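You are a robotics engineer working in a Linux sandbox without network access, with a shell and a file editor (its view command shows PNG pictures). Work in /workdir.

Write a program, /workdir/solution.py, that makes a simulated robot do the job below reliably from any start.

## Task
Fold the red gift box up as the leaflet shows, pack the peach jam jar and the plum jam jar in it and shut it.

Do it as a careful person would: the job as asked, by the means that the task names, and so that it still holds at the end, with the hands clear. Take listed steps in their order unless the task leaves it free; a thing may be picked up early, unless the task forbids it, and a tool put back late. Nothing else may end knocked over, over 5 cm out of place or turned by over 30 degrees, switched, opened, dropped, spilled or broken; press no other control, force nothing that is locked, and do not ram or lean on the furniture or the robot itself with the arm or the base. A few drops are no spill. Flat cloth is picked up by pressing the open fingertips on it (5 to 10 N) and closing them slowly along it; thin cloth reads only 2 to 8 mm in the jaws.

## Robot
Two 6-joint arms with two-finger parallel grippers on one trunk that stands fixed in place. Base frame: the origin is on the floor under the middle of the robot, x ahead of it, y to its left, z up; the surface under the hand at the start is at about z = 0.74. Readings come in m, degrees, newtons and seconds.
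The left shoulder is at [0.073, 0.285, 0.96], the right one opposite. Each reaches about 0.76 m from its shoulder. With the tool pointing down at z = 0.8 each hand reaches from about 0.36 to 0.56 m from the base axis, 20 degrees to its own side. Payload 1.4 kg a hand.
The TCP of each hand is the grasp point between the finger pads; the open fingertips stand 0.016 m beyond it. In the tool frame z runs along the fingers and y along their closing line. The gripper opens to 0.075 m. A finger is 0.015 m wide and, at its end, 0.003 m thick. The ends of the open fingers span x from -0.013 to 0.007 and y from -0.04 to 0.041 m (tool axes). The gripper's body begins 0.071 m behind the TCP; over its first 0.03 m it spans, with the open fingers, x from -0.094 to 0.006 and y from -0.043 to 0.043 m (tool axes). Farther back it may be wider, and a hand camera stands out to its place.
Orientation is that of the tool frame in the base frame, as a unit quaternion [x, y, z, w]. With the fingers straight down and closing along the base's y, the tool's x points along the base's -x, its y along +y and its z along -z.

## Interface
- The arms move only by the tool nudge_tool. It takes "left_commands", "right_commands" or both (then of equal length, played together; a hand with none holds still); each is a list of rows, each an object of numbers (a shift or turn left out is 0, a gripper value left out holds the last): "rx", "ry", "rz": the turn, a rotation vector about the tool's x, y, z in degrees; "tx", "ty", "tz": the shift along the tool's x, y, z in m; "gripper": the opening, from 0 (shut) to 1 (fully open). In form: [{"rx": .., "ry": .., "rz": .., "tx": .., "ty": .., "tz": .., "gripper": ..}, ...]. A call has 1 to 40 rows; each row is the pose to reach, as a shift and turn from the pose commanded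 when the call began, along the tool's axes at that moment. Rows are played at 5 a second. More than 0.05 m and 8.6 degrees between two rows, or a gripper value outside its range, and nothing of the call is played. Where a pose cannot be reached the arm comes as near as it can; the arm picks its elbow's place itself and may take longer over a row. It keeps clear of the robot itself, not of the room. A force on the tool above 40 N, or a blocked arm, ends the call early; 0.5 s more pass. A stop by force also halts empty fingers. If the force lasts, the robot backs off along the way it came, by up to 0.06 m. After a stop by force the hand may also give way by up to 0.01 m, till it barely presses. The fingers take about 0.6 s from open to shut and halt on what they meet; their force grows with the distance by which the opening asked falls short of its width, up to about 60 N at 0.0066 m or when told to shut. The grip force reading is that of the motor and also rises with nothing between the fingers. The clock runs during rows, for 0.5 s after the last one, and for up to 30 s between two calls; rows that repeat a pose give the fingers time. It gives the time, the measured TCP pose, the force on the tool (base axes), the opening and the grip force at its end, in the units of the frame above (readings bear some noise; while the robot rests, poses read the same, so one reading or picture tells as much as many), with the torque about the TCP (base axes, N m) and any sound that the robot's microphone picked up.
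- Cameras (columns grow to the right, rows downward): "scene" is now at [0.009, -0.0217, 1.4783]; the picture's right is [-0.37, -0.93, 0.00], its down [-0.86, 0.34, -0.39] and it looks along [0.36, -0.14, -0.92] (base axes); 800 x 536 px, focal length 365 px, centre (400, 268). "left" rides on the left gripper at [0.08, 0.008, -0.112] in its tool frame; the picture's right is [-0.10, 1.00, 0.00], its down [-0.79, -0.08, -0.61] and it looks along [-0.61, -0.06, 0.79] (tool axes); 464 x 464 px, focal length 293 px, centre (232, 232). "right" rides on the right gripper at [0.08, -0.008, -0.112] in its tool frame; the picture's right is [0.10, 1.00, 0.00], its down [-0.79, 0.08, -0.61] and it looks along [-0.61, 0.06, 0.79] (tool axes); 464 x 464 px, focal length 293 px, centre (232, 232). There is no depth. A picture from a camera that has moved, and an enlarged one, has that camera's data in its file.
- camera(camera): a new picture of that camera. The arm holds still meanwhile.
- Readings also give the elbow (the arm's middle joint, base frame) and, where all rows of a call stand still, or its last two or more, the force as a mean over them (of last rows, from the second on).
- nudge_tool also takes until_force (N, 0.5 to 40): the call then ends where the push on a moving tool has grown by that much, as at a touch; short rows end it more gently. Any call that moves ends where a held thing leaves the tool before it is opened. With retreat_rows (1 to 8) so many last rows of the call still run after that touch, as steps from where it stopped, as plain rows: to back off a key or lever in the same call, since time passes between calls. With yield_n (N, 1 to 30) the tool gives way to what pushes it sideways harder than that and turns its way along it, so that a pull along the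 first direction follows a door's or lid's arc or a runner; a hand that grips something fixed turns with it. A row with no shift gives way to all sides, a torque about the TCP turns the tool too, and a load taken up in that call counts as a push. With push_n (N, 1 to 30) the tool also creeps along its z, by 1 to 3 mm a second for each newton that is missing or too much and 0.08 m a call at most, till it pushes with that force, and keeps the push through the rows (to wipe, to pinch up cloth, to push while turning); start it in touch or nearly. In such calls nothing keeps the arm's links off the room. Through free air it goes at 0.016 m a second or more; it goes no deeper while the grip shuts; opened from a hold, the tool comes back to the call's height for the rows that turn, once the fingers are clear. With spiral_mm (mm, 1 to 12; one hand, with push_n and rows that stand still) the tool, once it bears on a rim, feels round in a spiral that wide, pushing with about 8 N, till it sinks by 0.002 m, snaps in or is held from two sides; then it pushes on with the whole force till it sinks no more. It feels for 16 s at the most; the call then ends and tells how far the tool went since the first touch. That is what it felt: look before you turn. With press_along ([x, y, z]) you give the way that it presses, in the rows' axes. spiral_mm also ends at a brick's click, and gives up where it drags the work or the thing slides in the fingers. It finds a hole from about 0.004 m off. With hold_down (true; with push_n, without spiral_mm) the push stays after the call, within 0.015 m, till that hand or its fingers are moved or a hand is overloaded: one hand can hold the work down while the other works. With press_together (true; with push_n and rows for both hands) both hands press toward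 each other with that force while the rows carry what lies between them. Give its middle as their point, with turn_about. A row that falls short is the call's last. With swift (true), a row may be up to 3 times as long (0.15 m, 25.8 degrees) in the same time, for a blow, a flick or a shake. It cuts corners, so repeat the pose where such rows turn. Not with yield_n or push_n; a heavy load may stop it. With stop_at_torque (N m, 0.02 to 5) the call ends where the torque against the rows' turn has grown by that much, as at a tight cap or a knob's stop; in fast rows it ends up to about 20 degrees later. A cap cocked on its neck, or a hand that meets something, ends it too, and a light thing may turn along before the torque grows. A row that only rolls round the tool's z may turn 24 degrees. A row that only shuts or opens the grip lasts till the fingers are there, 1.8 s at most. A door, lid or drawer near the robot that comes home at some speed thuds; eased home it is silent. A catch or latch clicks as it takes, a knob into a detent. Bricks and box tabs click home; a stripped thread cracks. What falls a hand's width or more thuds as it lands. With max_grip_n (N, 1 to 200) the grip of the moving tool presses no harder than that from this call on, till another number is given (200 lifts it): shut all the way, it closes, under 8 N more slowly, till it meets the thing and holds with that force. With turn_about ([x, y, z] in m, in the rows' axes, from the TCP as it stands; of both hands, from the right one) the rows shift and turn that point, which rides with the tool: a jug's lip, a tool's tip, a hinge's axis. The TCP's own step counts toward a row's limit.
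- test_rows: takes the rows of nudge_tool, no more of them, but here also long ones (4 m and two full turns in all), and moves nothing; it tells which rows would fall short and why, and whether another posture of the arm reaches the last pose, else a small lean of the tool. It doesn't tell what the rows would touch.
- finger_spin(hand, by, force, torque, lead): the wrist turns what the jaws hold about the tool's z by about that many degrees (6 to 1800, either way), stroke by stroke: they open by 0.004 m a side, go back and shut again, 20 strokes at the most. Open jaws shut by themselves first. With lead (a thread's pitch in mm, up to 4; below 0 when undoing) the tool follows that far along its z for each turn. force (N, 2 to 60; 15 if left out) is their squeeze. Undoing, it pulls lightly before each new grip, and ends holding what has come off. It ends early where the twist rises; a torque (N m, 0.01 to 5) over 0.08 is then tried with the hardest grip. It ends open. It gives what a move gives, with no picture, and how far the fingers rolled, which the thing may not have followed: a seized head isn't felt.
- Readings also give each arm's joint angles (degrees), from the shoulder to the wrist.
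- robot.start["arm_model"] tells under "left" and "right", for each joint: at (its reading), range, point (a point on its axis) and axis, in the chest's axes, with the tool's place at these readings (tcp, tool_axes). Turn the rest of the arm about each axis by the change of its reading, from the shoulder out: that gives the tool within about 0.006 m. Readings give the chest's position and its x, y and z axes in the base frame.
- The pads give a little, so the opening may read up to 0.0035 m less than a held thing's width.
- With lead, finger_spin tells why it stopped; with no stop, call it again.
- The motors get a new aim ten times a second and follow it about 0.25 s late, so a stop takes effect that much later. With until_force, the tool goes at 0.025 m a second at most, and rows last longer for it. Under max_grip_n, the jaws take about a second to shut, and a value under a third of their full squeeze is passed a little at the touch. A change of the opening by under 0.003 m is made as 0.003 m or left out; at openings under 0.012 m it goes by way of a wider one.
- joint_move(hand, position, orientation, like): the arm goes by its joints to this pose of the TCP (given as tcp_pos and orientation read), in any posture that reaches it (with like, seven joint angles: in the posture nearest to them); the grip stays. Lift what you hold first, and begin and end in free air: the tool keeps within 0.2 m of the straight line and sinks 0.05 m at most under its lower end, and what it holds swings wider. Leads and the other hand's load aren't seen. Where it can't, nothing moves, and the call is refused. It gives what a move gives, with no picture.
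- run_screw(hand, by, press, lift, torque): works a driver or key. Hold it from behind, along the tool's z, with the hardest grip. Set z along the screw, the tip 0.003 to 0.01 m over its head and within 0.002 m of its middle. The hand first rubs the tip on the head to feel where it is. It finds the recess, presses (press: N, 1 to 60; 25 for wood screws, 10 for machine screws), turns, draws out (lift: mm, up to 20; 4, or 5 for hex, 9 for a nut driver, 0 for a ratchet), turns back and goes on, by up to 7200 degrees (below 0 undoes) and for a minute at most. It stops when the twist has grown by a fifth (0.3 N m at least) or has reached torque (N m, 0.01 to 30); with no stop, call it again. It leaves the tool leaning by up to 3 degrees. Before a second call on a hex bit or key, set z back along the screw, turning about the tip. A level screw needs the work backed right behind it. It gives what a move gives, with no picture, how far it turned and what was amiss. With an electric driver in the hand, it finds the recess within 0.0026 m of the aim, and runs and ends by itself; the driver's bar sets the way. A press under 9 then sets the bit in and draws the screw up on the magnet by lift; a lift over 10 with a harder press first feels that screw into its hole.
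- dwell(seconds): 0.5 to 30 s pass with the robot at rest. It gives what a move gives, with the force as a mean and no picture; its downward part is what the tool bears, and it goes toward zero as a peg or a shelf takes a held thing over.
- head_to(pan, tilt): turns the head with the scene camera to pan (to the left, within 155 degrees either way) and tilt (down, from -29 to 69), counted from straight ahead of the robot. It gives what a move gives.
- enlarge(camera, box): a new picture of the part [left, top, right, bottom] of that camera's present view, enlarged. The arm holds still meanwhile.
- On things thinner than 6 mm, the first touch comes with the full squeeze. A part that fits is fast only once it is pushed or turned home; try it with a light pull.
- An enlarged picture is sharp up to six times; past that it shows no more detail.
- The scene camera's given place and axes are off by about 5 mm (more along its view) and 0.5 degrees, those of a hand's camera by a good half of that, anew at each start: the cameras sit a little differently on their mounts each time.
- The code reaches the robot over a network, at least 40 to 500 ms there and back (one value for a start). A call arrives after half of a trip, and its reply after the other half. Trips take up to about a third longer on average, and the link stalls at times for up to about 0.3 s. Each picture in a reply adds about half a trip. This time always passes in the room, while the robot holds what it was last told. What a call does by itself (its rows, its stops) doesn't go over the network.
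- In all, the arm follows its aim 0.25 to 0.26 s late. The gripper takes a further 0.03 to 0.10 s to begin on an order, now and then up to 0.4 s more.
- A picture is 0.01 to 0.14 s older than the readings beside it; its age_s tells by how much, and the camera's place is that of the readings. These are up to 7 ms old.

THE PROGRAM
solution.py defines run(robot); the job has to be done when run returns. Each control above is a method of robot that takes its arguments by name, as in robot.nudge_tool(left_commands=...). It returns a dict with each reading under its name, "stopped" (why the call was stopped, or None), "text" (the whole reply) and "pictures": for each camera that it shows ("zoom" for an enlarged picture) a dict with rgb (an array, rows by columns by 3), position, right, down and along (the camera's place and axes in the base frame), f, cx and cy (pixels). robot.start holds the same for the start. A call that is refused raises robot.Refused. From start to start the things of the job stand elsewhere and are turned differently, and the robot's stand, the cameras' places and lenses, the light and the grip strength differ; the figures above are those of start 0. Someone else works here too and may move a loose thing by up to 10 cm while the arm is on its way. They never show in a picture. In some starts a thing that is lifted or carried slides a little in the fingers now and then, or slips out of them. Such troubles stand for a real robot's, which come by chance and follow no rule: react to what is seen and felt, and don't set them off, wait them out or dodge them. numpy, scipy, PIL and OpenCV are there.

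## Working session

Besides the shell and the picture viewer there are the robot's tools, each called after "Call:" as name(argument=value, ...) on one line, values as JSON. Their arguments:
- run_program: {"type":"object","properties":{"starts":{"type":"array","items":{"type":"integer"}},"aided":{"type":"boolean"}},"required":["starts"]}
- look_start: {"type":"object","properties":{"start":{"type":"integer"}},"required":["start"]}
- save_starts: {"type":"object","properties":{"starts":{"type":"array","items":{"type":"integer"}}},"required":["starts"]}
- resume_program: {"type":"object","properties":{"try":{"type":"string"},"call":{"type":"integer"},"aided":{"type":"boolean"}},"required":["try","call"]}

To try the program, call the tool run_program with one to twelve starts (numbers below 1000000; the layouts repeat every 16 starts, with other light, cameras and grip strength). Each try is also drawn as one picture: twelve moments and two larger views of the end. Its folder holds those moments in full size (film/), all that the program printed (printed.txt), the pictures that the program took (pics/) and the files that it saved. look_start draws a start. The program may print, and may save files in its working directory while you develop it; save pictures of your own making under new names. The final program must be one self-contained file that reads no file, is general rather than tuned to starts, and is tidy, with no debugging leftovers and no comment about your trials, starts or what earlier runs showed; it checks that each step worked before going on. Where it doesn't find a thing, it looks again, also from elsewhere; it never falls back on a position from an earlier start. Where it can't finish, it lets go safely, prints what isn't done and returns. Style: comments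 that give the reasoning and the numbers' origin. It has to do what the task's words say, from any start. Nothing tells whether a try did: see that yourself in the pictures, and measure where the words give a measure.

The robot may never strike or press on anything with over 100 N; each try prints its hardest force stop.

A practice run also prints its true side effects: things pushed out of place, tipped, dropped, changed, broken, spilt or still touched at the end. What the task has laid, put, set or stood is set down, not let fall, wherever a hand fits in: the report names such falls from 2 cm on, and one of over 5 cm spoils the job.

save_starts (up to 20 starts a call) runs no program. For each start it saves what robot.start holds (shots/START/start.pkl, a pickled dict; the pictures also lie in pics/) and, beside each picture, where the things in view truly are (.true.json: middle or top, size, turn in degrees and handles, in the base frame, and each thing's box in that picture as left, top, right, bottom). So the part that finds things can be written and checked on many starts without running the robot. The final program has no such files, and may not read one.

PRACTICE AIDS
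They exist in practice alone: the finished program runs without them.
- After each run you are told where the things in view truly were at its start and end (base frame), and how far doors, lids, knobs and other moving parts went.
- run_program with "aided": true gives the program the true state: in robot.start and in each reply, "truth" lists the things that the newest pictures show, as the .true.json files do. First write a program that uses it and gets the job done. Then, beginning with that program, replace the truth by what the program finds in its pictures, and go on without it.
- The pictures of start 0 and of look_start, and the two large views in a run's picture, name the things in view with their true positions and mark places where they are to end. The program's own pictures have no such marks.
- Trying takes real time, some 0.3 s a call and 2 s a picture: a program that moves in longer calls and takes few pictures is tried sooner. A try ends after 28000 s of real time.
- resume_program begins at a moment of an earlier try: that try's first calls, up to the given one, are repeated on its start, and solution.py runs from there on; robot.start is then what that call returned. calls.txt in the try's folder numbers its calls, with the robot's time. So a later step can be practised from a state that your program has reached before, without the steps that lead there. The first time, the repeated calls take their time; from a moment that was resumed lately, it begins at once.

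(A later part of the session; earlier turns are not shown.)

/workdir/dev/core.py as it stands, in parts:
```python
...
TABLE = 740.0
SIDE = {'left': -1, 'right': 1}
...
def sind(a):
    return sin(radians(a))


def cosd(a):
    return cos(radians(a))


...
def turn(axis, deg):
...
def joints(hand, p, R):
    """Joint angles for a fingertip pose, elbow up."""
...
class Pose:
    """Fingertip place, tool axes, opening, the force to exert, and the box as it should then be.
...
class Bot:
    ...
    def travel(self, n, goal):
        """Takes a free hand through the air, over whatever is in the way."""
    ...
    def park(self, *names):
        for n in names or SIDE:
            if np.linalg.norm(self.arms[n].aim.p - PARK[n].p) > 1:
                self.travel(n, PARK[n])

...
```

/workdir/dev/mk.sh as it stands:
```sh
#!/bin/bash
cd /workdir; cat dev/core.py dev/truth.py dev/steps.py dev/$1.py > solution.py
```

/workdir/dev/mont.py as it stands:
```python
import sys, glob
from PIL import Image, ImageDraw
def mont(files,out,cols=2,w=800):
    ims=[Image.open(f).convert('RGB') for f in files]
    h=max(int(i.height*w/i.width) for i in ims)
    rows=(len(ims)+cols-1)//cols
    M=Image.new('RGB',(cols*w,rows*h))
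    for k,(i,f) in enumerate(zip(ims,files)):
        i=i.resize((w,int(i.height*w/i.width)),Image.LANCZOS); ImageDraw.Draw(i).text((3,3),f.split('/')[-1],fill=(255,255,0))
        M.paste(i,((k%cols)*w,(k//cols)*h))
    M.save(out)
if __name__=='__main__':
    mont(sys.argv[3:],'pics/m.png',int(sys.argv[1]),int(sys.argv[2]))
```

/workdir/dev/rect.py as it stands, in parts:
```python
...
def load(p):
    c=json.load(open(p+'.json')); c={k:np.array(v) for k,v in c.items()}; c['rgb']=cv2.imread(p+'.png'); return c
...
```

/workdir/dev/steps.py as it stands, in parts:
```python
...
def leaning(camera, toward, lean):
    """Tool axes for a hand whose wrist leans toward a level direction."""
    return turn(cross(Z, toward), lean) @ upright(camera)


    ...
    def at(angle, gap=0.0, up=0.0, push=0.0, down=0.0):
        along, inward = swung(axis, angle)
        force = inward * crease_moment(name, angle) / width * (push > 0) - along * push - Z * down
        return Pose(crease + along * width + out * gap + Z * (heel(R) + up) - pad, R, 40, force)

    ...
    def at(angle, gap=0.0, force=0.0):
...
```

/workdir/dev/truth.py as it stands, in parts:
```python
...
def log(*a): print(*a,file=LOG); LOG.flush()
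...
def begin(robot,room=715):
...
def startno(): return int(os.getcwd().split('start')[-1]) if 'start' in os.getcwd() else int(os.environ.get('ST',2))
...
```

View /workdir/pics/m.png

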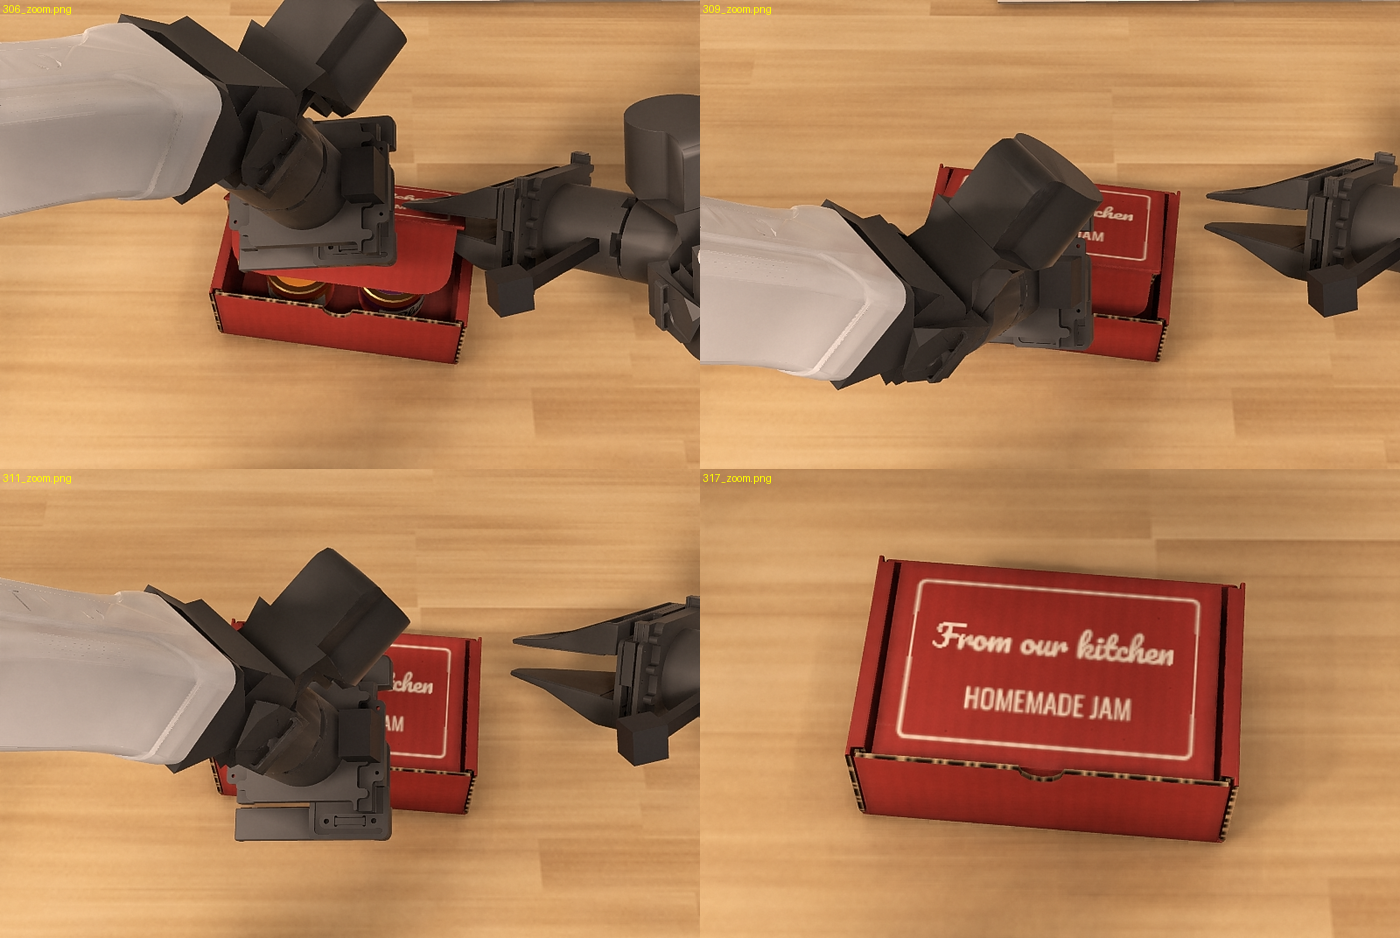

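```bash
cd /workdir
cat dev/model.py dev/pnp.py dev/cal.py; python3 - <<'E'
import json,pickle,numpy as np
for i in range(16):
    st=pickle.load(open(f'/workdir/shots/{i}/start.pkl','rb'))
    t=json.load(open(f'/workdir/shots/{i}/pics/000_scene.true.json'))['things']
    p=st['pictures']
    print(i,t[0]['centre'],st['chest position'],[round(p[c]['f'],1) for c in p],[ (round(p[c]['cx'],1),round(p[c]['cy'],1)) for c in p],np.round(p['scene']['position'],3),st['head pan, tilt'])
print(st.keys(), p['scene'].keys())
E
```

```text
import numpy as np, cv2
from scipy.spatial.transform import Rotation as Rot
X,Y,Z=np.eye(3)
def turn(axis,deg): return Rot.from_rotvec(np.radians(deg)*np.asarray(axis,float)).as_matrix()
CARD=3.0
def mirrored(half): return half+[(-u,v) for u,v in half[::-1]]
def panel_table():
    ear=[(90,59.5),(138,59.5),(142,63.5),(142,106.5),(117.3,120.7),(90,122.3)]
    P=[('floor',None,(0,0),X,mirrored([(93.3,-56.5),(93.3,56.5)])),
       ('front','floor',(0,-56.5),-X,mirrored([(90,-56.5),(90,-124.4),(11,-124.4),(9.3,-119),(5.5,-115),(0.1,-113.3)])),
       ('back','floor',(0,56.5),X,mirrored([(90,56.5),(90,124.6)])),
       ('lid','back',(0,124.6),X,mirrored([(82.3,124.6),(82.3,234.3)])),
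       ('tuck','lid',(0,234.3),X,mirrored([(77.2,234.3),(77.2,275),(75.9,282.4),(70.8,290),(63.9,294.8),(55.8,296.5)]))]
    for s,t in ((1,'R'),(-1,'L')):
        m=lambda pts,k=1:[(s*u,k*v) for u,v in pts]
        P+=[('fear'+t,'front',(90*s,0),-s*Y,m(ear,-1)),('bear'+t,'back',(90*s,0),-s*Y,m(ear)),
            ('outer'+t,'floor',(93.3*s,0),-s*Y,m([(93.3,-58.3),(161.3,-58.3),(161.3,58.3),(93.3,58.3)])),
            ('top'+t,'outer'+t,(161.3*s,0),-s*Y,m([(161.3,-54),(168.1,-53.7),(168.1,53.7),(161.3,54)])),
            ('inner'+t,'top'+t,(168.1*s,0),-s*Y,m([(168.1,-53.7),(233.6,-50.6),(233.6,50.6),(168.1,53.7)])),
            ('wing'+t,'lid',(82*s,0),-s*Y,m([(82,127.2),(91,128.3),(100,131.5),(108.5,136.8),(121,147),(131.5,160),(140.6,173.2),(140.6,207.2),(82,228)]))]
    return P
PANELS=panel_table(); NAMES=[p[0] for p in PANELS]; IDX={n:i for i,n in enumerate(NAMES)}; NP=len(PANELS)
PARENT=[IDX.get(p[1]) for p in PANELS]
HINGE=np.array([(*p[2],CARD/2) for p in PANELS]); AXIS=np.array([p[3] for p in PANELS])
CARRIES=np.eye(NP,dtype=bool)
for i in range(1,NP): CARRIES[:,i]|=CARRIES[:,PARENT[i]]
SLOTS=[[(s*84.2,k*18),(s*88.6,k*18),(s*88.6,k*41),(s*84.2,k*41)] for s in (1,-1) for k in (1,-1)]
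MAP0=np.array([250,140]); MAPS=2
def panel_map():
    M=np.full((450*MAPS,500*MAPS),255,np.uint8)
    for i,p in enumerate(PANELS): cv2.fillPoly(M,[np.round((np.array(p[4])+MAP0)*MAPS*8).astype(np.int32)],i,shift=3)
    return M
MAP=panel_map()
def which_panel(uv):
    ij=np.clip(np.round((uv+MAP0)*MAPS),0,[MAP.shape[1]-1,MAP.shape[0]-1]).astype(int)
    return MAP[ij[...,1],ij[...,0]]
def edge_samples(step=4):
    S=[]
    for i,poly,hole in [(i,p[4],False) for i,p in enumerate(PANELS)]+[(0,s,True) for s in SLOTS]:
        poly=np.array(poly,float); nxt=np.roll(poly,-1,0)
        ccw=np.sign(np.sum(poly[:,0]*nxt[:,1]-poly[:,1]*nxt[:,0]))*(-1 if hole else 1)
        for a,b in zip(poly,nxt):
            L=np.linalg.norm(b-a)
            if L<4: continue
            t=(b-a)/L; n=ccw*np.array([t[1],-t[0]]); k=max(1,int(L/step))
            for f in (np.arange(k)+.5)/k:
                q=a+(b-a)*f; other=which_panel(q+n*.8)
                joined=not hole and other!=255 and other!=i and (PARENT[other]==i or PARENT[i]==other)
                S.append((i,*q,*t,*n,max(i,other) if joined else 0))
    S=np.array(S); z=np.zeros(len(S))
    return S[:,0].astype(int),np.c_[S[:,1:3],z+CARD/2],np.c_[S[:,3:5],z],np.c_[S[:,5:7],z],S[:,7].astype(int)
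E_PANEL,E_POINT,E_ALONG,E_OUT,E_FOLD=edge_samples()
def frames(pose,ang):
    """pose=(x,y,yaw); returns R,t taking flat blank coordinates to the base frame"""
    R=np.zeros((NP,3,3)); t=np.zeros((NP,3)); R[0]=turn(Z,pose[2]); t[0]=(pose[0],pose[1],pose[3] if len(pose)>3 else 740)
    r=Rot.from_rotvec(AXIS*np.radians(ang)[:,None]).as_matrix()
    for i in range(1,NP):
        j=PARENT[i]; R[i]=R[j]@r[i]; t[i]=t[j]+R[j]@(HINGE[i]-r[i]@HINGE[i])
    return R,t
def hits(R,t,eye,P):
    """for each panel and each ray eye->P: fraction of the ray at which it is hit, inf if not"""
    e=np.einsum('kji,kj->ki',R,eye-t); d=np.einsum('kji,nj->kni',R,P-eye)
    face=np.where(e[:,2]>CARD/2,CARD,0)
    with np.errstate(all='ignore'): f=(face-e[:,2])[:,None]/d[...,2]
    f=np.nan_to_num(f,nan=-1,posinf=-1,neginf=-1)
    uv=e[:,None,:2]+f[...,None]*d[...,:2]
    return np.where((which_panel(uv)==np.arange(NP)[:,None])&(f>0),f,np.inf)
class View:
    def __init__(s,pic):
        s.rgb=np.ascontiguousarray(pic['rgb']); s.f,s.c=pic['f'],np.array([pic['cx'],pic['cy']])-.5
        s.eye=np.array(pic['position'])*1000; s.R=Rot.from_matrix(np.c_[pic['right'],pic['down'],pic['along']]).as_matrix()
        g=cv2.GaussianBlur(s.rgb.astype('f4'),(0,0),.6)
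        s.red=(g[...,0]-g[...,1])/(g[...,0]+g[...,1]+12); s.h,s.w=s.red.shape; s.g=g
    def project(s,P):
        q=(P-s.eye)@s.R; z=np.maximum(q[...,2:],1e-3)
        return q[...,:2]/z*s.f+s.c,q[...,2]
    def ray(s,px): return np.concatenate([(px-s.c)/s.f,np.ones(px.shape[:-1]+(1,))],-1)@s.R.T
    def sample(s,img,px): return cv2.remap(img,px[...,0].astype('f4'),px[...,1].astype('f4'),cv2.INTER_LINEAR,borderMode=cv2.BORDER_REPLICATE)
def visible_edges(v,R,t):
    Rn=R[E_PANEL]; mid=np.einsum('nij,nj->ni',Rn,E_POINT)+t[E_PANEL]; nrm=Rn[:,:,2]
    out=np.einsum('nij,nj->ni',Rn,E_OUT); along=np.einsum('nij,nj->ni',Rn,E_ALONG)
    to=v.eye-mid; to/=np.linalg.norm(to,axis=1)[:,None]; facing=(to*nrm).sum(1)
    P=mid+nrm*np.sign(facing)[:,None]*CARD/2
    px,z=v.project(P); d=v.project(P+along)[0]-px; n=np.c_[d[:,1],-d[:,0]]/np.maximum(np.linalg.norm(d,axis=1),1e-9)[:,None]
    n*=np.sign(((v.project(P+out)[0]-px)*n).sum(1))[:,None]
    ok=(z>40)&(px>3).all(1)&(px[:,0]<v.w-4)&(px[:,1]<v.h-4)&(np.abs(facing)>.12)
    i=np.flatnonzero(ok)
    ok[i]=hits(R,t,v.eye,(P-out*1.)[i]).min(0)>1-2/z[i]
    i=np.flatnonzero(ok)
    bare=np.isinf(hits(R,t,v.eye,v.eye+v.ray(px[i]+n[i]*3)*z[i,None]).min(0))
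    strip=((to*out).sum(1)*CARD*v.f/z>1.5)&(E_FOLD==0)
    ok[i]=bare|strip[i]
    return np.flatnonzero(ok),P[ok],px[ok],n[ok],z[ok]
def find_edges(v,px,n,reach):
    k=np.arange(-reach-2,reach+3); line=px[:,None]+n[:,None]*k[:,None]
    p=v.sample(v.red,line); drop=p[:,:-2]-p[:,2:]
    good=(drop[:,1:-1]>=drop[:,:-2])&(drop[:,1:-1]>drop[:,2:])&(drop[:,1:-1]>.07)&(p[:,:-4]>.27)
    out=v.sample(v.g,line)[:,4:]; 
    cost=np.where(good,np.abs(k[2:-2]),np.inf); j=cost.argmin(1); r=np.arange(len(j))
    a,b,c=drop[r,j],drop[r,j+1],drop[r,j+2]
    return k[j+2]+np.clip(.5*(a-c)/np.minimum(a-2*b+c,-1e-6),-.5,.5),np.isfinite(cost[r,j])
def gradient(v,P,px,n,z):
    """px of edge motion along n per mm of point motion"""
    return (np.c_[n*v.f,-((px-v.c)*n).sum(1)]/z[:,None])@v.R.T
def draw(v,R,t,scale=1):
    im=cv2.resize(v.rgb,None,fx=scale,fy=scale,interpolation=cv2.INTER_CUBIC); i,P,px,n,z=visible_edges(v,R,t)
    d,ok=find_edges(v,px,n,3)
    for p,o in zip(px,ok): cv2.circle(im,tuple(np.round(((p+.5)*scale-.5)*16).astype(int).tolist()),16,(0,255,0) if o else (0,120,255),-1,shift=4)
    return im[...,::-1]
import sys,pickle; sys.path.insert(0,'dev')
from model import *
np.set_printoptions(precision=1,suppress=True,linewidth=200)
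def pnp(v,R,t,hand):
    eye0,R0=v.eye.copy(),v.R.copy(); x=np.zeros(6); pr=np.diag(1/np.array([8,8,8,.08,.08,.08])**2)
    piv=eye0+R0[:,2]*150
    for reach in (25,25,18,12,8,5,3,3,3):
        i,P,px,n,z=visible_edges(v,R,t)
        d,ok=find_edges(v,px,n,reach)
        if hand:
            o=v.sample(v.g,(px+n*(d+5)[:,None])[:,None])[:,0]; ok&=~((o[:,0]<1.15*o[:,2]+5)&(o[:,0]<120))
            ok&=px[:,1]<320
        g=gradient(v,P,px,n,z); J=-np.c_[g,np.cross(P-piv,g)]
        sg=max(.7,reach/4); w=ok/(1+(d/sg)**2)/sg**2
        H=J.T@(J*w[:,None])+pr; x=x+np.linalg.solve(H,J.T@(w*d)-pr@x)
        Q=Rot.from_rotvec(x[3:]).as_matrix(); v.R=Q@R0; v.eye=piv+Q@(eye0-piv)+x[:3]
    return x,ok.sum(),len(ok),np.median(d[ok]),np.std(d[ok]),H,piv
if __name__=='__main__':
  out={}
  for st in (2,13,10):
    D,T=pickle.load(open(f'runs/009_start{st}/data.pkl','rb')); b=T['red gift box']
    R,t=frames((b['centre'][0]*1000,b['centre'][1]*1000,b['yaw']),np.zeros(NP)); ims=[]; out[st]=[]
    for d in D:
        v=View(d[1]); hand=d[0] in('left','right'); x,a,bb,m,s,H,piv=pnp(v,R,t,hand)
        if st==2 and (not hand or d[0]=='right'): print(d[0],x[:3],np.degrees(x[3:]),a,bb,round(m,2),round(s,2),np.sqrt(np.diag(np.linalg.inv(H)))[:3], d[2][d[0]+'_joint angles'] if hand else '')
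        if hand: ims.append(draw(v,R,t)); out[st].append((d[0],d[2],d[1],v.eye,v.R,H,piv,a,bb,s))
    if st==2: cv2.imwrite('pics/m.png',np.vstack([np.hstack(ims[i*4:i*4+4]) for i in range(2)]))
  pickle.dump(out,open('dev/pnp.pkl','wb'))
import sys,pickle; sys.path.insert(0,'dev')
import numpy as np
from scipy.spatial.transform import Rotation as Rot
np.set_printoptions(precision=2,suppress=True,linewidth=200)
SIDE={'left':-1,'right':1}
R0=np.array([[0,0,1.],[0,1,0],[-1,0,0]])
X,Y,Z=np.eye(3)
def T(a,d): return Rot.from_rotvec(np.radians(d)*a).as_matrix()
def chain(hand,q):
    """joint points, axes (for +q), tcp, R  (mm)"""
    s=SIDE[hand]; P=[];A=[]
    p=np.array([60,-300*s,960.]); R=np.eye(3)
    for ax,off,q0,nxt in ((s*Z,0,0,(20,0,0)),(Y,0,0,(0,0,264)),(Y,0,-90,(245,0,60)),(Y,0,0,(73.9,0,0)),(-s*Z,0,-90,(0,0,0)),(s*X,0,0,(0,0,0))):
        P.append(p); A.append(R@ax); R=R@T(ax,q[len(P)-1]+q0); p=p+R@np.array(nxt,float)
    R=R@R0
    return np.array(P),np.array(A),p+R@[44,0,166.4],R
def grav(P,A,tcp,R):
    com=[P[1],(P[1]+P[2])/2,(P[2]+P[3])/2,(P[3]+P[4])/2,P[4],P[4]+R@[0,0,60]]; m=[0,1.2,.9,.4,.35,.7]
    return np.array([sum(np.cross(com[k]-P[j],[0,0,-9.81*m[k]])@A[j] for k in range(j,6))/1000 for j in range(6)])
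if __name__=='__main__':
  D=pickle.load(open('dev/pnp.pkl','rb'))
  for st in D:
    for hand in ('right','left'):
        rows=[]
        for h,rd,pic,eye,Rc,H,piv,a,b,s in D[st]:
            if h!=hand: continue
            q=np.array(rd[h+'_joint angles'])[[0,1,3,4,5,6]]; P,A,tcp,R=chain(h,q)
            e0=np.array(pic['position'])*1000; Rc0=Rot.from_matrix(np.c_[pic['right'],pic['down'],pic['along']]).as_matrix()
            w=Rot.from_matrix(Rc@Rc0.T).as_rotvec(); d=eye-(piv+Rot.from_rotvec(w).apply(e0-piv))
            Jq=np.r_[np.cross(A,piv-P).T,A.T]*np.pi/180
            Jm=np.c_[np.r_[R,np.zeros((3,3))],np.r_[np.cross(R.T,piv-e0).T,R]*np.pi/180]
            g=grav(P,A,tcp,R)
            rows.append((np.r_[d,w],Jq,Jm,g,H,a/b,s,q,np.linalg.norm(tcp-np.array(rd[h+'_tcp_pos'])*1000)))
        for name in ('offs','offs+flex','offs+lash','all','all+gain'):
            good=np.array([r[5]>.6 for r in rows]); 
            for it in range(3):
                Hs=0;gs=0;JJ=[]
                for k,(y,Jq,Jm,g,H,fr,s,q,_) in enumerate(rows):
                    J=[Jq,Jm,np.r_[np.eye(3),np.zeros((3,3))],np.r_[np.cross(Z,[0,0,0.]),Z][:,None]*np.pi/180]; pr=[1.5]*6+[2]*3+[.3]*3+[.5,.5,.2,.4]
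                    if 'flex' in name or 'all' in name: J.append(Jq*g); pr+=[1,.2,.2,1,1,1]
                    if 'lash' in name or 'all' in name: J.append(Jq*np.tanh(g/.05)); pr+=[.4]*6
                    if 'gain' in name: J+=[Jq*np.sin(np.radians(q)),Jq*np.cos(np.radians(q))]; pr+=[.5]*12
                    J=np.hstack(J); JJ.append(J)
                    W=np.linalg.inv(np.linalg.inv(H)*4+np.diag([.5]*3+[.002]*3)**2)*good[k]
                    Hs=Hs+J.T@W@J; gs=gs+J.T@W@y
                x=np.linalg.solve(Hs+np.diag(1/np.array(pr)**2),gs)
                res=np.array([r[0]-J@x for r,J in zip(rows,JJ)]); res[:,3:]*=57.3
                good=(np.linalg.norm(res[:,:3],axis=1)<4)&np.array([r[5]>.5 for r in rows])
            print(st,hand,name,good.sum(),'rms',np.sqrt((res[good]**2).mean(0)),'dq',x[:6],'mount',x[6:12],'box',x[12:16],x[16:])
0 [0.279, -0.14, 0.741] [-0.0, 0.0001, 0.9599] [364.9, 292.8, 292.8] [(400.0, 268.0), (232.0, 232.0), (232.0, 232.0)] [ 0.009 -0.022  1.478] [-21.5, 67.4]
1 [0.523, -0.17, 0.741] [-0.0, 0.0001, 0.9601] [398.9, 292.8, 292.8] [(400.0, 268.0), (232.0, 232.0), (232.0, 232.0)] [ 0.022 -0.002  1.486] [-2.1, 60.2]
2 [0.408, -0.059, 0.741] [0.0002, 0.0001, 0.96] [331.6, 292.8, 292.8] [(400.0, 268.0), (232.0, 232.0), (232.0, 232.0)] [ 0.014 -0.019  1.482] [-17.4, 64.4]
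3 [0.315, 0.026, 0.741] [-0.0, -0.0, 0.96] [322.0, 292.8, 292.8] [(400.0, 268.0), (232.0, 232.0), (232.0, 232.0)] [0.016 0.01  1.481] [9.2, 64.4]
4 [0.453, 0.066, 0.741] [0.0001, -0.0001, 0.96] [414.1, 292.8, 292.8] [(400.0, 268.0), (232.0, 232.0), (232.0, 232.0)] [0.023 0.009 1.488] [7.6, 58.8]
5 [0.429, -0.06, 0.741] [-0.0001, 0.0001, 0.96] [301.5, 292.8, 292.8] [(400.0, 268.0), (232.0, 232.0), (232.0, 232.0)] [ 0.012 -0.003  1.478] [-2.9, 67.8]
6 [0.369, 0.094, 0.741] [-0.0001, 0.0001, 0.96] [351.0, 292.8, 292.8] [(400.0, 268.0), (232.0, 232.0), (232.0, 232.0)] [ 0.016 -0.     1.481] [-0.4, 64.9]
7 [0.398, -0.094, 0.741] [-0.0001, -0.0001, 0.96] [359.6, 292.8, 292.8] [(400.0, 268.0), (232.0, 232.0), (232.0, 232.0)] [ 0.014 -0.019  1.481] [-18.0, 64.5]
8 [0.434, 0.086, 0.741] [0.0002, 0.0001, 0.9599] [396.4, 292.8, 292.8] [(400.0, 268.0), (232.0, 232.0), (232.0, 232.0)] [ 0.017 -0.008  1.482] [-7.3, 64.3]
9 [0.267, 0.016, 0.741] [-0.0001, -0.0002, 0.96] [341.6, 292.8, 292.8] [(400.0, 268.0), (232.0, 232.0), (232.0, 232.0)] [0.016 0.01  1.477] [9.4, 65.6]
10 [0.473, 0.114, 0.741] [-0.0001, 0.0002, 0.96] [325.6, 292.8, 292.8] [(400.0, 268.0), (232.0, 232.0), (232.0, 232.0)] [0.028 0.006 1.493] [4.8, 54.9]
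11 [0.411, 0.088, 0.741] [-0.0, 0.0001, 0.9601] [389.5, 292.8, 292.8] [(400.0, 268.0), (232.0, 232.0), (232.0, 232.0)] [ 0.019 -0.004  1.483] [-3.4, 62.8]
12 [0.42, -0.073, 0.741] [-0.0001, -0.0001, 0.9602] [339.6, 292.8, 292.8] [(400.0, 268.0), (232.0, 232.0), (232.0, 232.0)] [0.023 0.015 1.489] [12.0, 58.1]
13 [0.393, 0.063, 0.741] [0.0001, 0.0001, 0.9598] [322.5, 292.8, 292.8] [(400.0, 268.0), (232.0, 232.0), (232.0, 232.0)] [0.009 0.014 1.477] [14.3, 68.8]
14 [0.374, 0.066, 0.741] [0.0002, -0.0, 0.9597] [320.0, 292.8, 292.8] [(400.0, 268.0), (232.0, 232.0), (232.0, 232.0)] [0.008 0.017 1.477] [17.5, 68.8]
15 [0.385, -0.063, 0.741] [0.0001, 0.0, 0.9598] [299.8, 292.8, 292.8] [(400.0, 268.0), (232.0, 232.0), (232.0, 232.0)] [ 0.026 -0.01   1.491] [-7.9, 56.0]
dict_keys(['stopped', 'text', 't', 'left_tcp_pos', 'left_orientation', 'left_wrist_force', 'left_wrist_torque', 'left_grip_width', 'left_grip_force', 'left_joint angles', 'left_elbow', 'right_tcp_pos', 'right_orientation', 'right_wrist_force', 'right_wrist_torque', 'right_grip_width', 'right_grip_force', 'right_joint angles', 'right_elbow', 'chest position', 'chest axes', 'head pan, tilt', 'pictures', 'arm_model']) dict_keys(['position', 'right', 'down', 'along', 'f', 'cx', 'cy', 'age_s', 'rgb'])
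```

```bash
cd /workdir && python3 dev/mont.py 4 400 shots/{0,1,2,3,4,5,6,7,8,9,10,11,12,13,14,15}/pics/000_scene.png; python3 -c "import numba" 2>&1; python3 -c "import cv2,scipy,numpy;print(cv2.__version__,scipy.__version__,numpy.__version__)"; nproc; free -m
```

```text
Traceback (most recent call last):
  File "<string>", line 1, in <module>
    import numba
ModuleNotFoundError: No module named 'numba'
4.12.0 1.16.1 2.3.5
2
               total        used        free      shared  buff/cache   available
Mem:            3984         335        3583          13         287        3649
Swap:              0           0           0
```

View /workdir/pics/m.png

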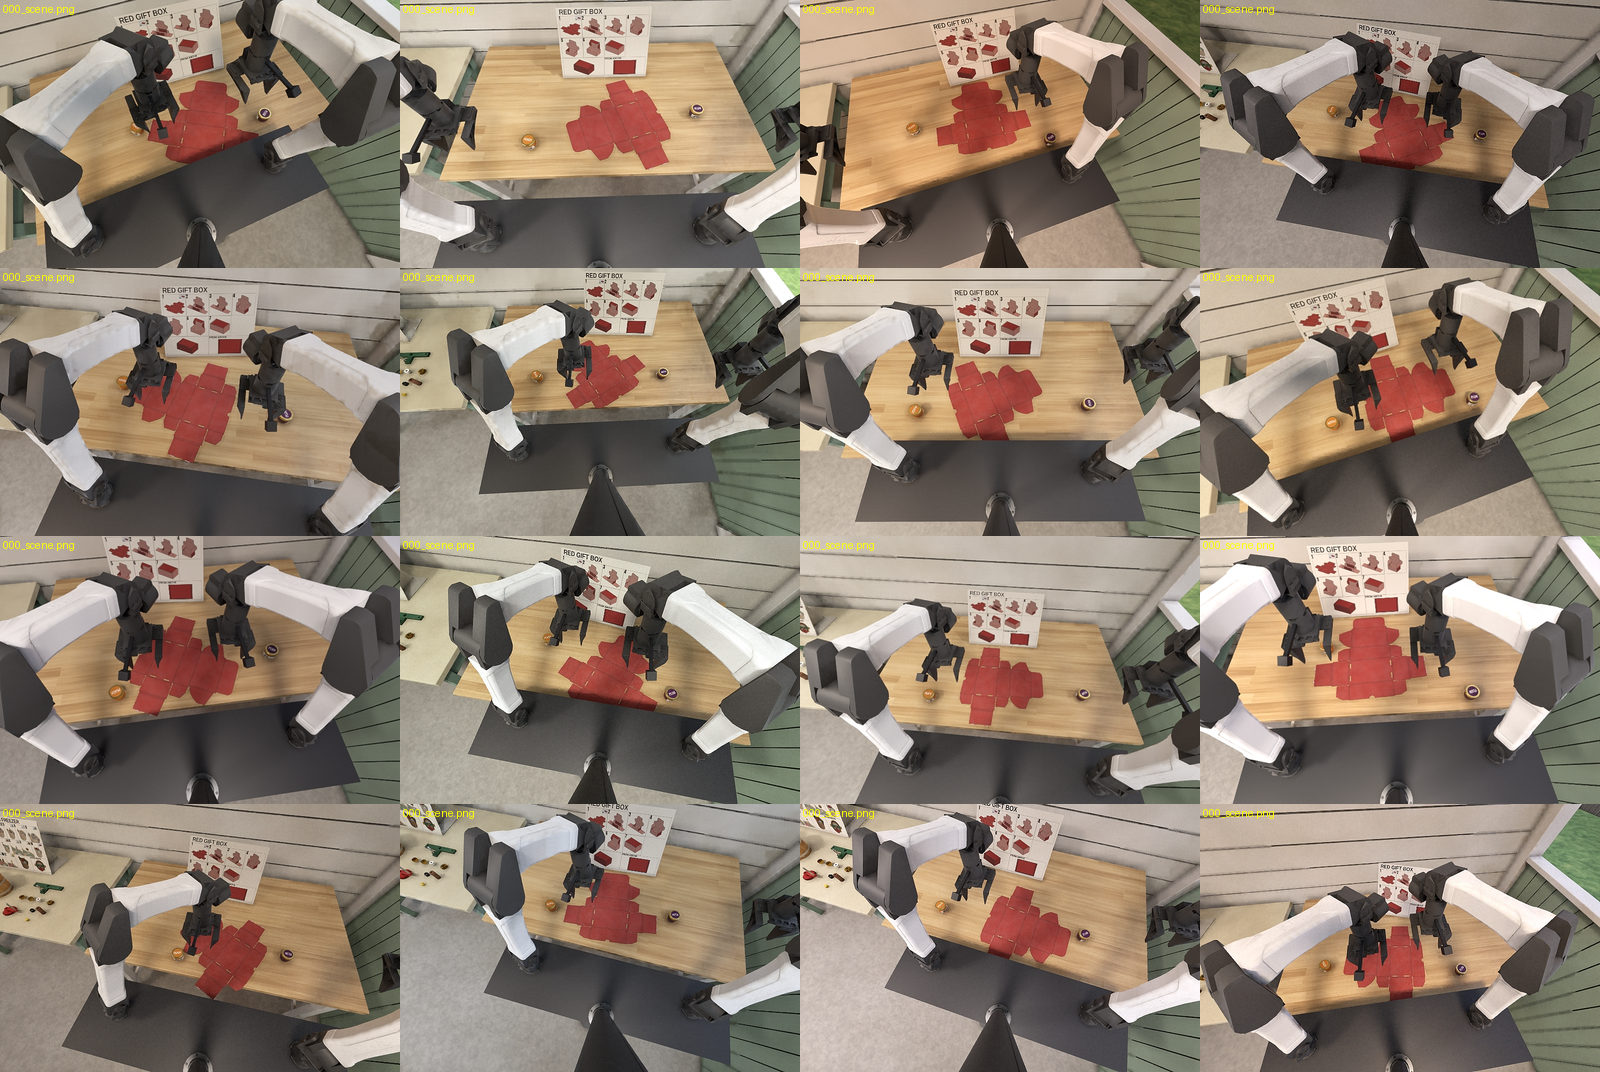

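```bash
cd /workdir && cat > dev/m4.py <<'E'


def main(robot):
    b = begin(robot); rng = np.random.default_rng(startno()); D = []
    def keep(cam, r):
        if DRY: return
        pic = dict(r['pictures'][cam]); pic['rgb'] = cv2.imencode('.png', pic['rgb'])[1]
        D.append((cam, pic, {k: v for k, v in r.items() if k not in ('pictures', 'text')}))
    if not DRY:
        keep('scene', b.robot.camera(camera='scene'))
        c = b.scene; d = b.box.at(0, 85) / 1000 - c['position']; z = d @ c['along']
        x = d @ c['right'] / z * c['f'] + c['cx']; y = d @ c['down'] / z * c['f'] + c['cy']; h = .27 / z * c['f']
        keep('zoom', b.robot.enlarge(camera='scene', box=[int(x - h * 1.2), int(y - h), int(x + h * 1.2), int(y + h)]))
    b.jars = {k: p + Z * 20 for k, p in b.jars.items()}
    for n, s in SIDE.items():
        todo = []
        while len(todo) < 18:
            heading, pitch, lean = rng.uniform(-130, 130), rng.uniform(-25, 55), rng.uniform(-35, 35)
            camera = turn(Z, heading) @ -X
            R = turn(camera, lean) @ leaning(camera, camera, pitch)
            corners = b.box.corners(); target = corners[rng.integers(len(corners))] * .6 + corners.mean(0) * .4
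            ray = R @ (-sind(30), 0, cosd(30))
            if pitch > 20: ray = R @ (-sind(50 - pitch), 0, cosd(50 - pitch))
            eye = target + ray / ray[2] * rng.uniform(190, 250)
            pose = Pose(eye - R @ (80, -8 * s, -128), R)
            if pose.p[2] < TABLE + 65 or pose.p[0] > min(500, b.room - 90) or pose.p[1] * s > 130: continue
            try:
                q = joints(n, pose.p, R); b.rehearsing = 'quick'; a = b.arms[n]; old = dict(vars(a)); b.travel(n, pose); todo.append((q, pose))
            except Unfit: pass
            if b.rehearsing: vars(a).update(old); b.rehearsing = False
        while todo:
            q, pose = todo.pop(int(np.argmin([np.abs(q - b.arms[n].command).max() for q, _ in todo])))
            try: b.travel(n, pose)
            except Unfit: continue
            if not DRY: keep(n, b.robot.camera(camera=n))
            log(n, q.round(0), pose.p.round(0))
        b.park(n)
    if not DRY:
        keep('scene', b.robot.camera(camera='scene'))
        pickle.dump(D, open('data.pkl', 'wb'))
E
dev/mk.sh m4; export OMP_NUM_THREADS=1; for s in 0 1 9; do python3 dev/dry.py $s | tail -${T:-4}; done; python3 dev/dry.py 5 | head -40
```

```text
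right [ 61.  -4. 119.  75. 121. 109.] [ 220. -134.  925.]
right [ 84. -41. 147.  48. 127.  81.] [ 156. -110.  922.]

rows 351 calls 40 sim~ 106.2 cpu 1
right [  -1.   16.  109.   33.   50. -103.] [ 489. -222.  901.]
right [  8. -50. 161.  22.  57. -70.] [ 288. -201.  915.]

rows 347 calls 40 sim~ 105.4 cpu 1
right [39. 66. 38. 80. 80. 81.] [392.  68. 820.]
right [ 54. -67. 156.  38.  80. -23.] [ 166. -128.  939.]

rows 426 calls 40 sim~ 121.2 cpu 1
left [  9. -16. 146.  30.  54.   1.] [247. 163. 877.]
left [ 45. -31. 142.  33.  86.  30.] [210.  98. 921.]
left [ 35.   8. 123.  16.  97.  37.] [378.  75. 866.]
left [ 50.  17. 113.  33.  90.  46.] [272.  -1. 844.]
left [ 62.  24.  97.  34. 102.  60.] [ 276. -103.  882.]
left [ 46.  28.  92.  49. 106.  44.] [356.  24. 864.]
left [ 65.  40.  69.  45. 121.  27.] [ 345. -130.  907.]
left [ 52.  32.  87.  33. 109.  11.] [399. -45. 876.]
left [ 58.  12. 106.  16. 112.  25.] [351. -74. 954.]
left [ 75.  -2. 125.  20. 128.  28.] [248. -17. 935.]
left [ 72.  29. 100.  59. 125.  25.] [238.  41. 855.]
left [ 39.  22. 106.  30. 118. -18.] [426. 125. 869.]
left [ 48.  18. 120.  25. 114. -35.] [358. 109. 837.]
left [24. 21. 92. 35. 79. -2.] [467.  88. 925.]
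left [ 41.  60.  50.  67. 123.   8.] [471.  63. 830.]
left [ 73.  24.  97.  68. 119.  69.] [201.  12. 881.]
left [ 22.   3. 134.  14.  68.  69.] [335.  76. 876.]
left [ 36. -35. 153.  18.  75. -49.] [273. 129. 910.]
right [ 12.  29.  84.  45.  49. -32.] [ 473. -107.  925.]
right [ 24.  16. 106.  25.  67. -12.] [426. -68. 908.]
right [ 29.  34.  87.  44.  78. -42.] [443. -73. 850.]
right [ 31.   7. 124.  18. 102. -53.] [ 421. -167.  881.]
right [ 47.  -3. 140.  22. 122.  -4.] [ 307. -179.  857.]
right [ 64.  15. 109.  42. 102.  36.] [229.   9. 868.]
right [ 74.  32.  95.  64. 123.  55.] [215. -14. 847.]
right [ 56.  40.  77.  73. 105.  50.] [276.  -4. 857.]
right [ 66.  36.  84.  56. 119.  34.] [280.  36. 857.]
right [ 40.  30.  88.  36. 120.  59.] [467. -32. 886.]
right [38. 34. 91. 31. 87. 93.] [427.  56. 859.]
right [  3.  15. 123.  19.  68.  41.] [ 410. -186.  846.]
right [ 6. 44. 90. 46. 53. 32.] [ 428. -135.  815.]
right [35. 52. 60. 75. 71. 10.] [352. -13. 852.]
right [ 36.  40.  79.  70. 102.  15.] [ 362. -114.  851.]
right [ 31.  49.  66.  71. 105.  13.] [ 421. -128.  838.]
right [ 37.  64.  34.  76. 104.  87.] [488.  19. 839.]
right [ 51.  41.  68.  80. 135. 103.] [399. -38. 907.]

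rows 316 calls 40 sim~ 99.2 cpu 1
```

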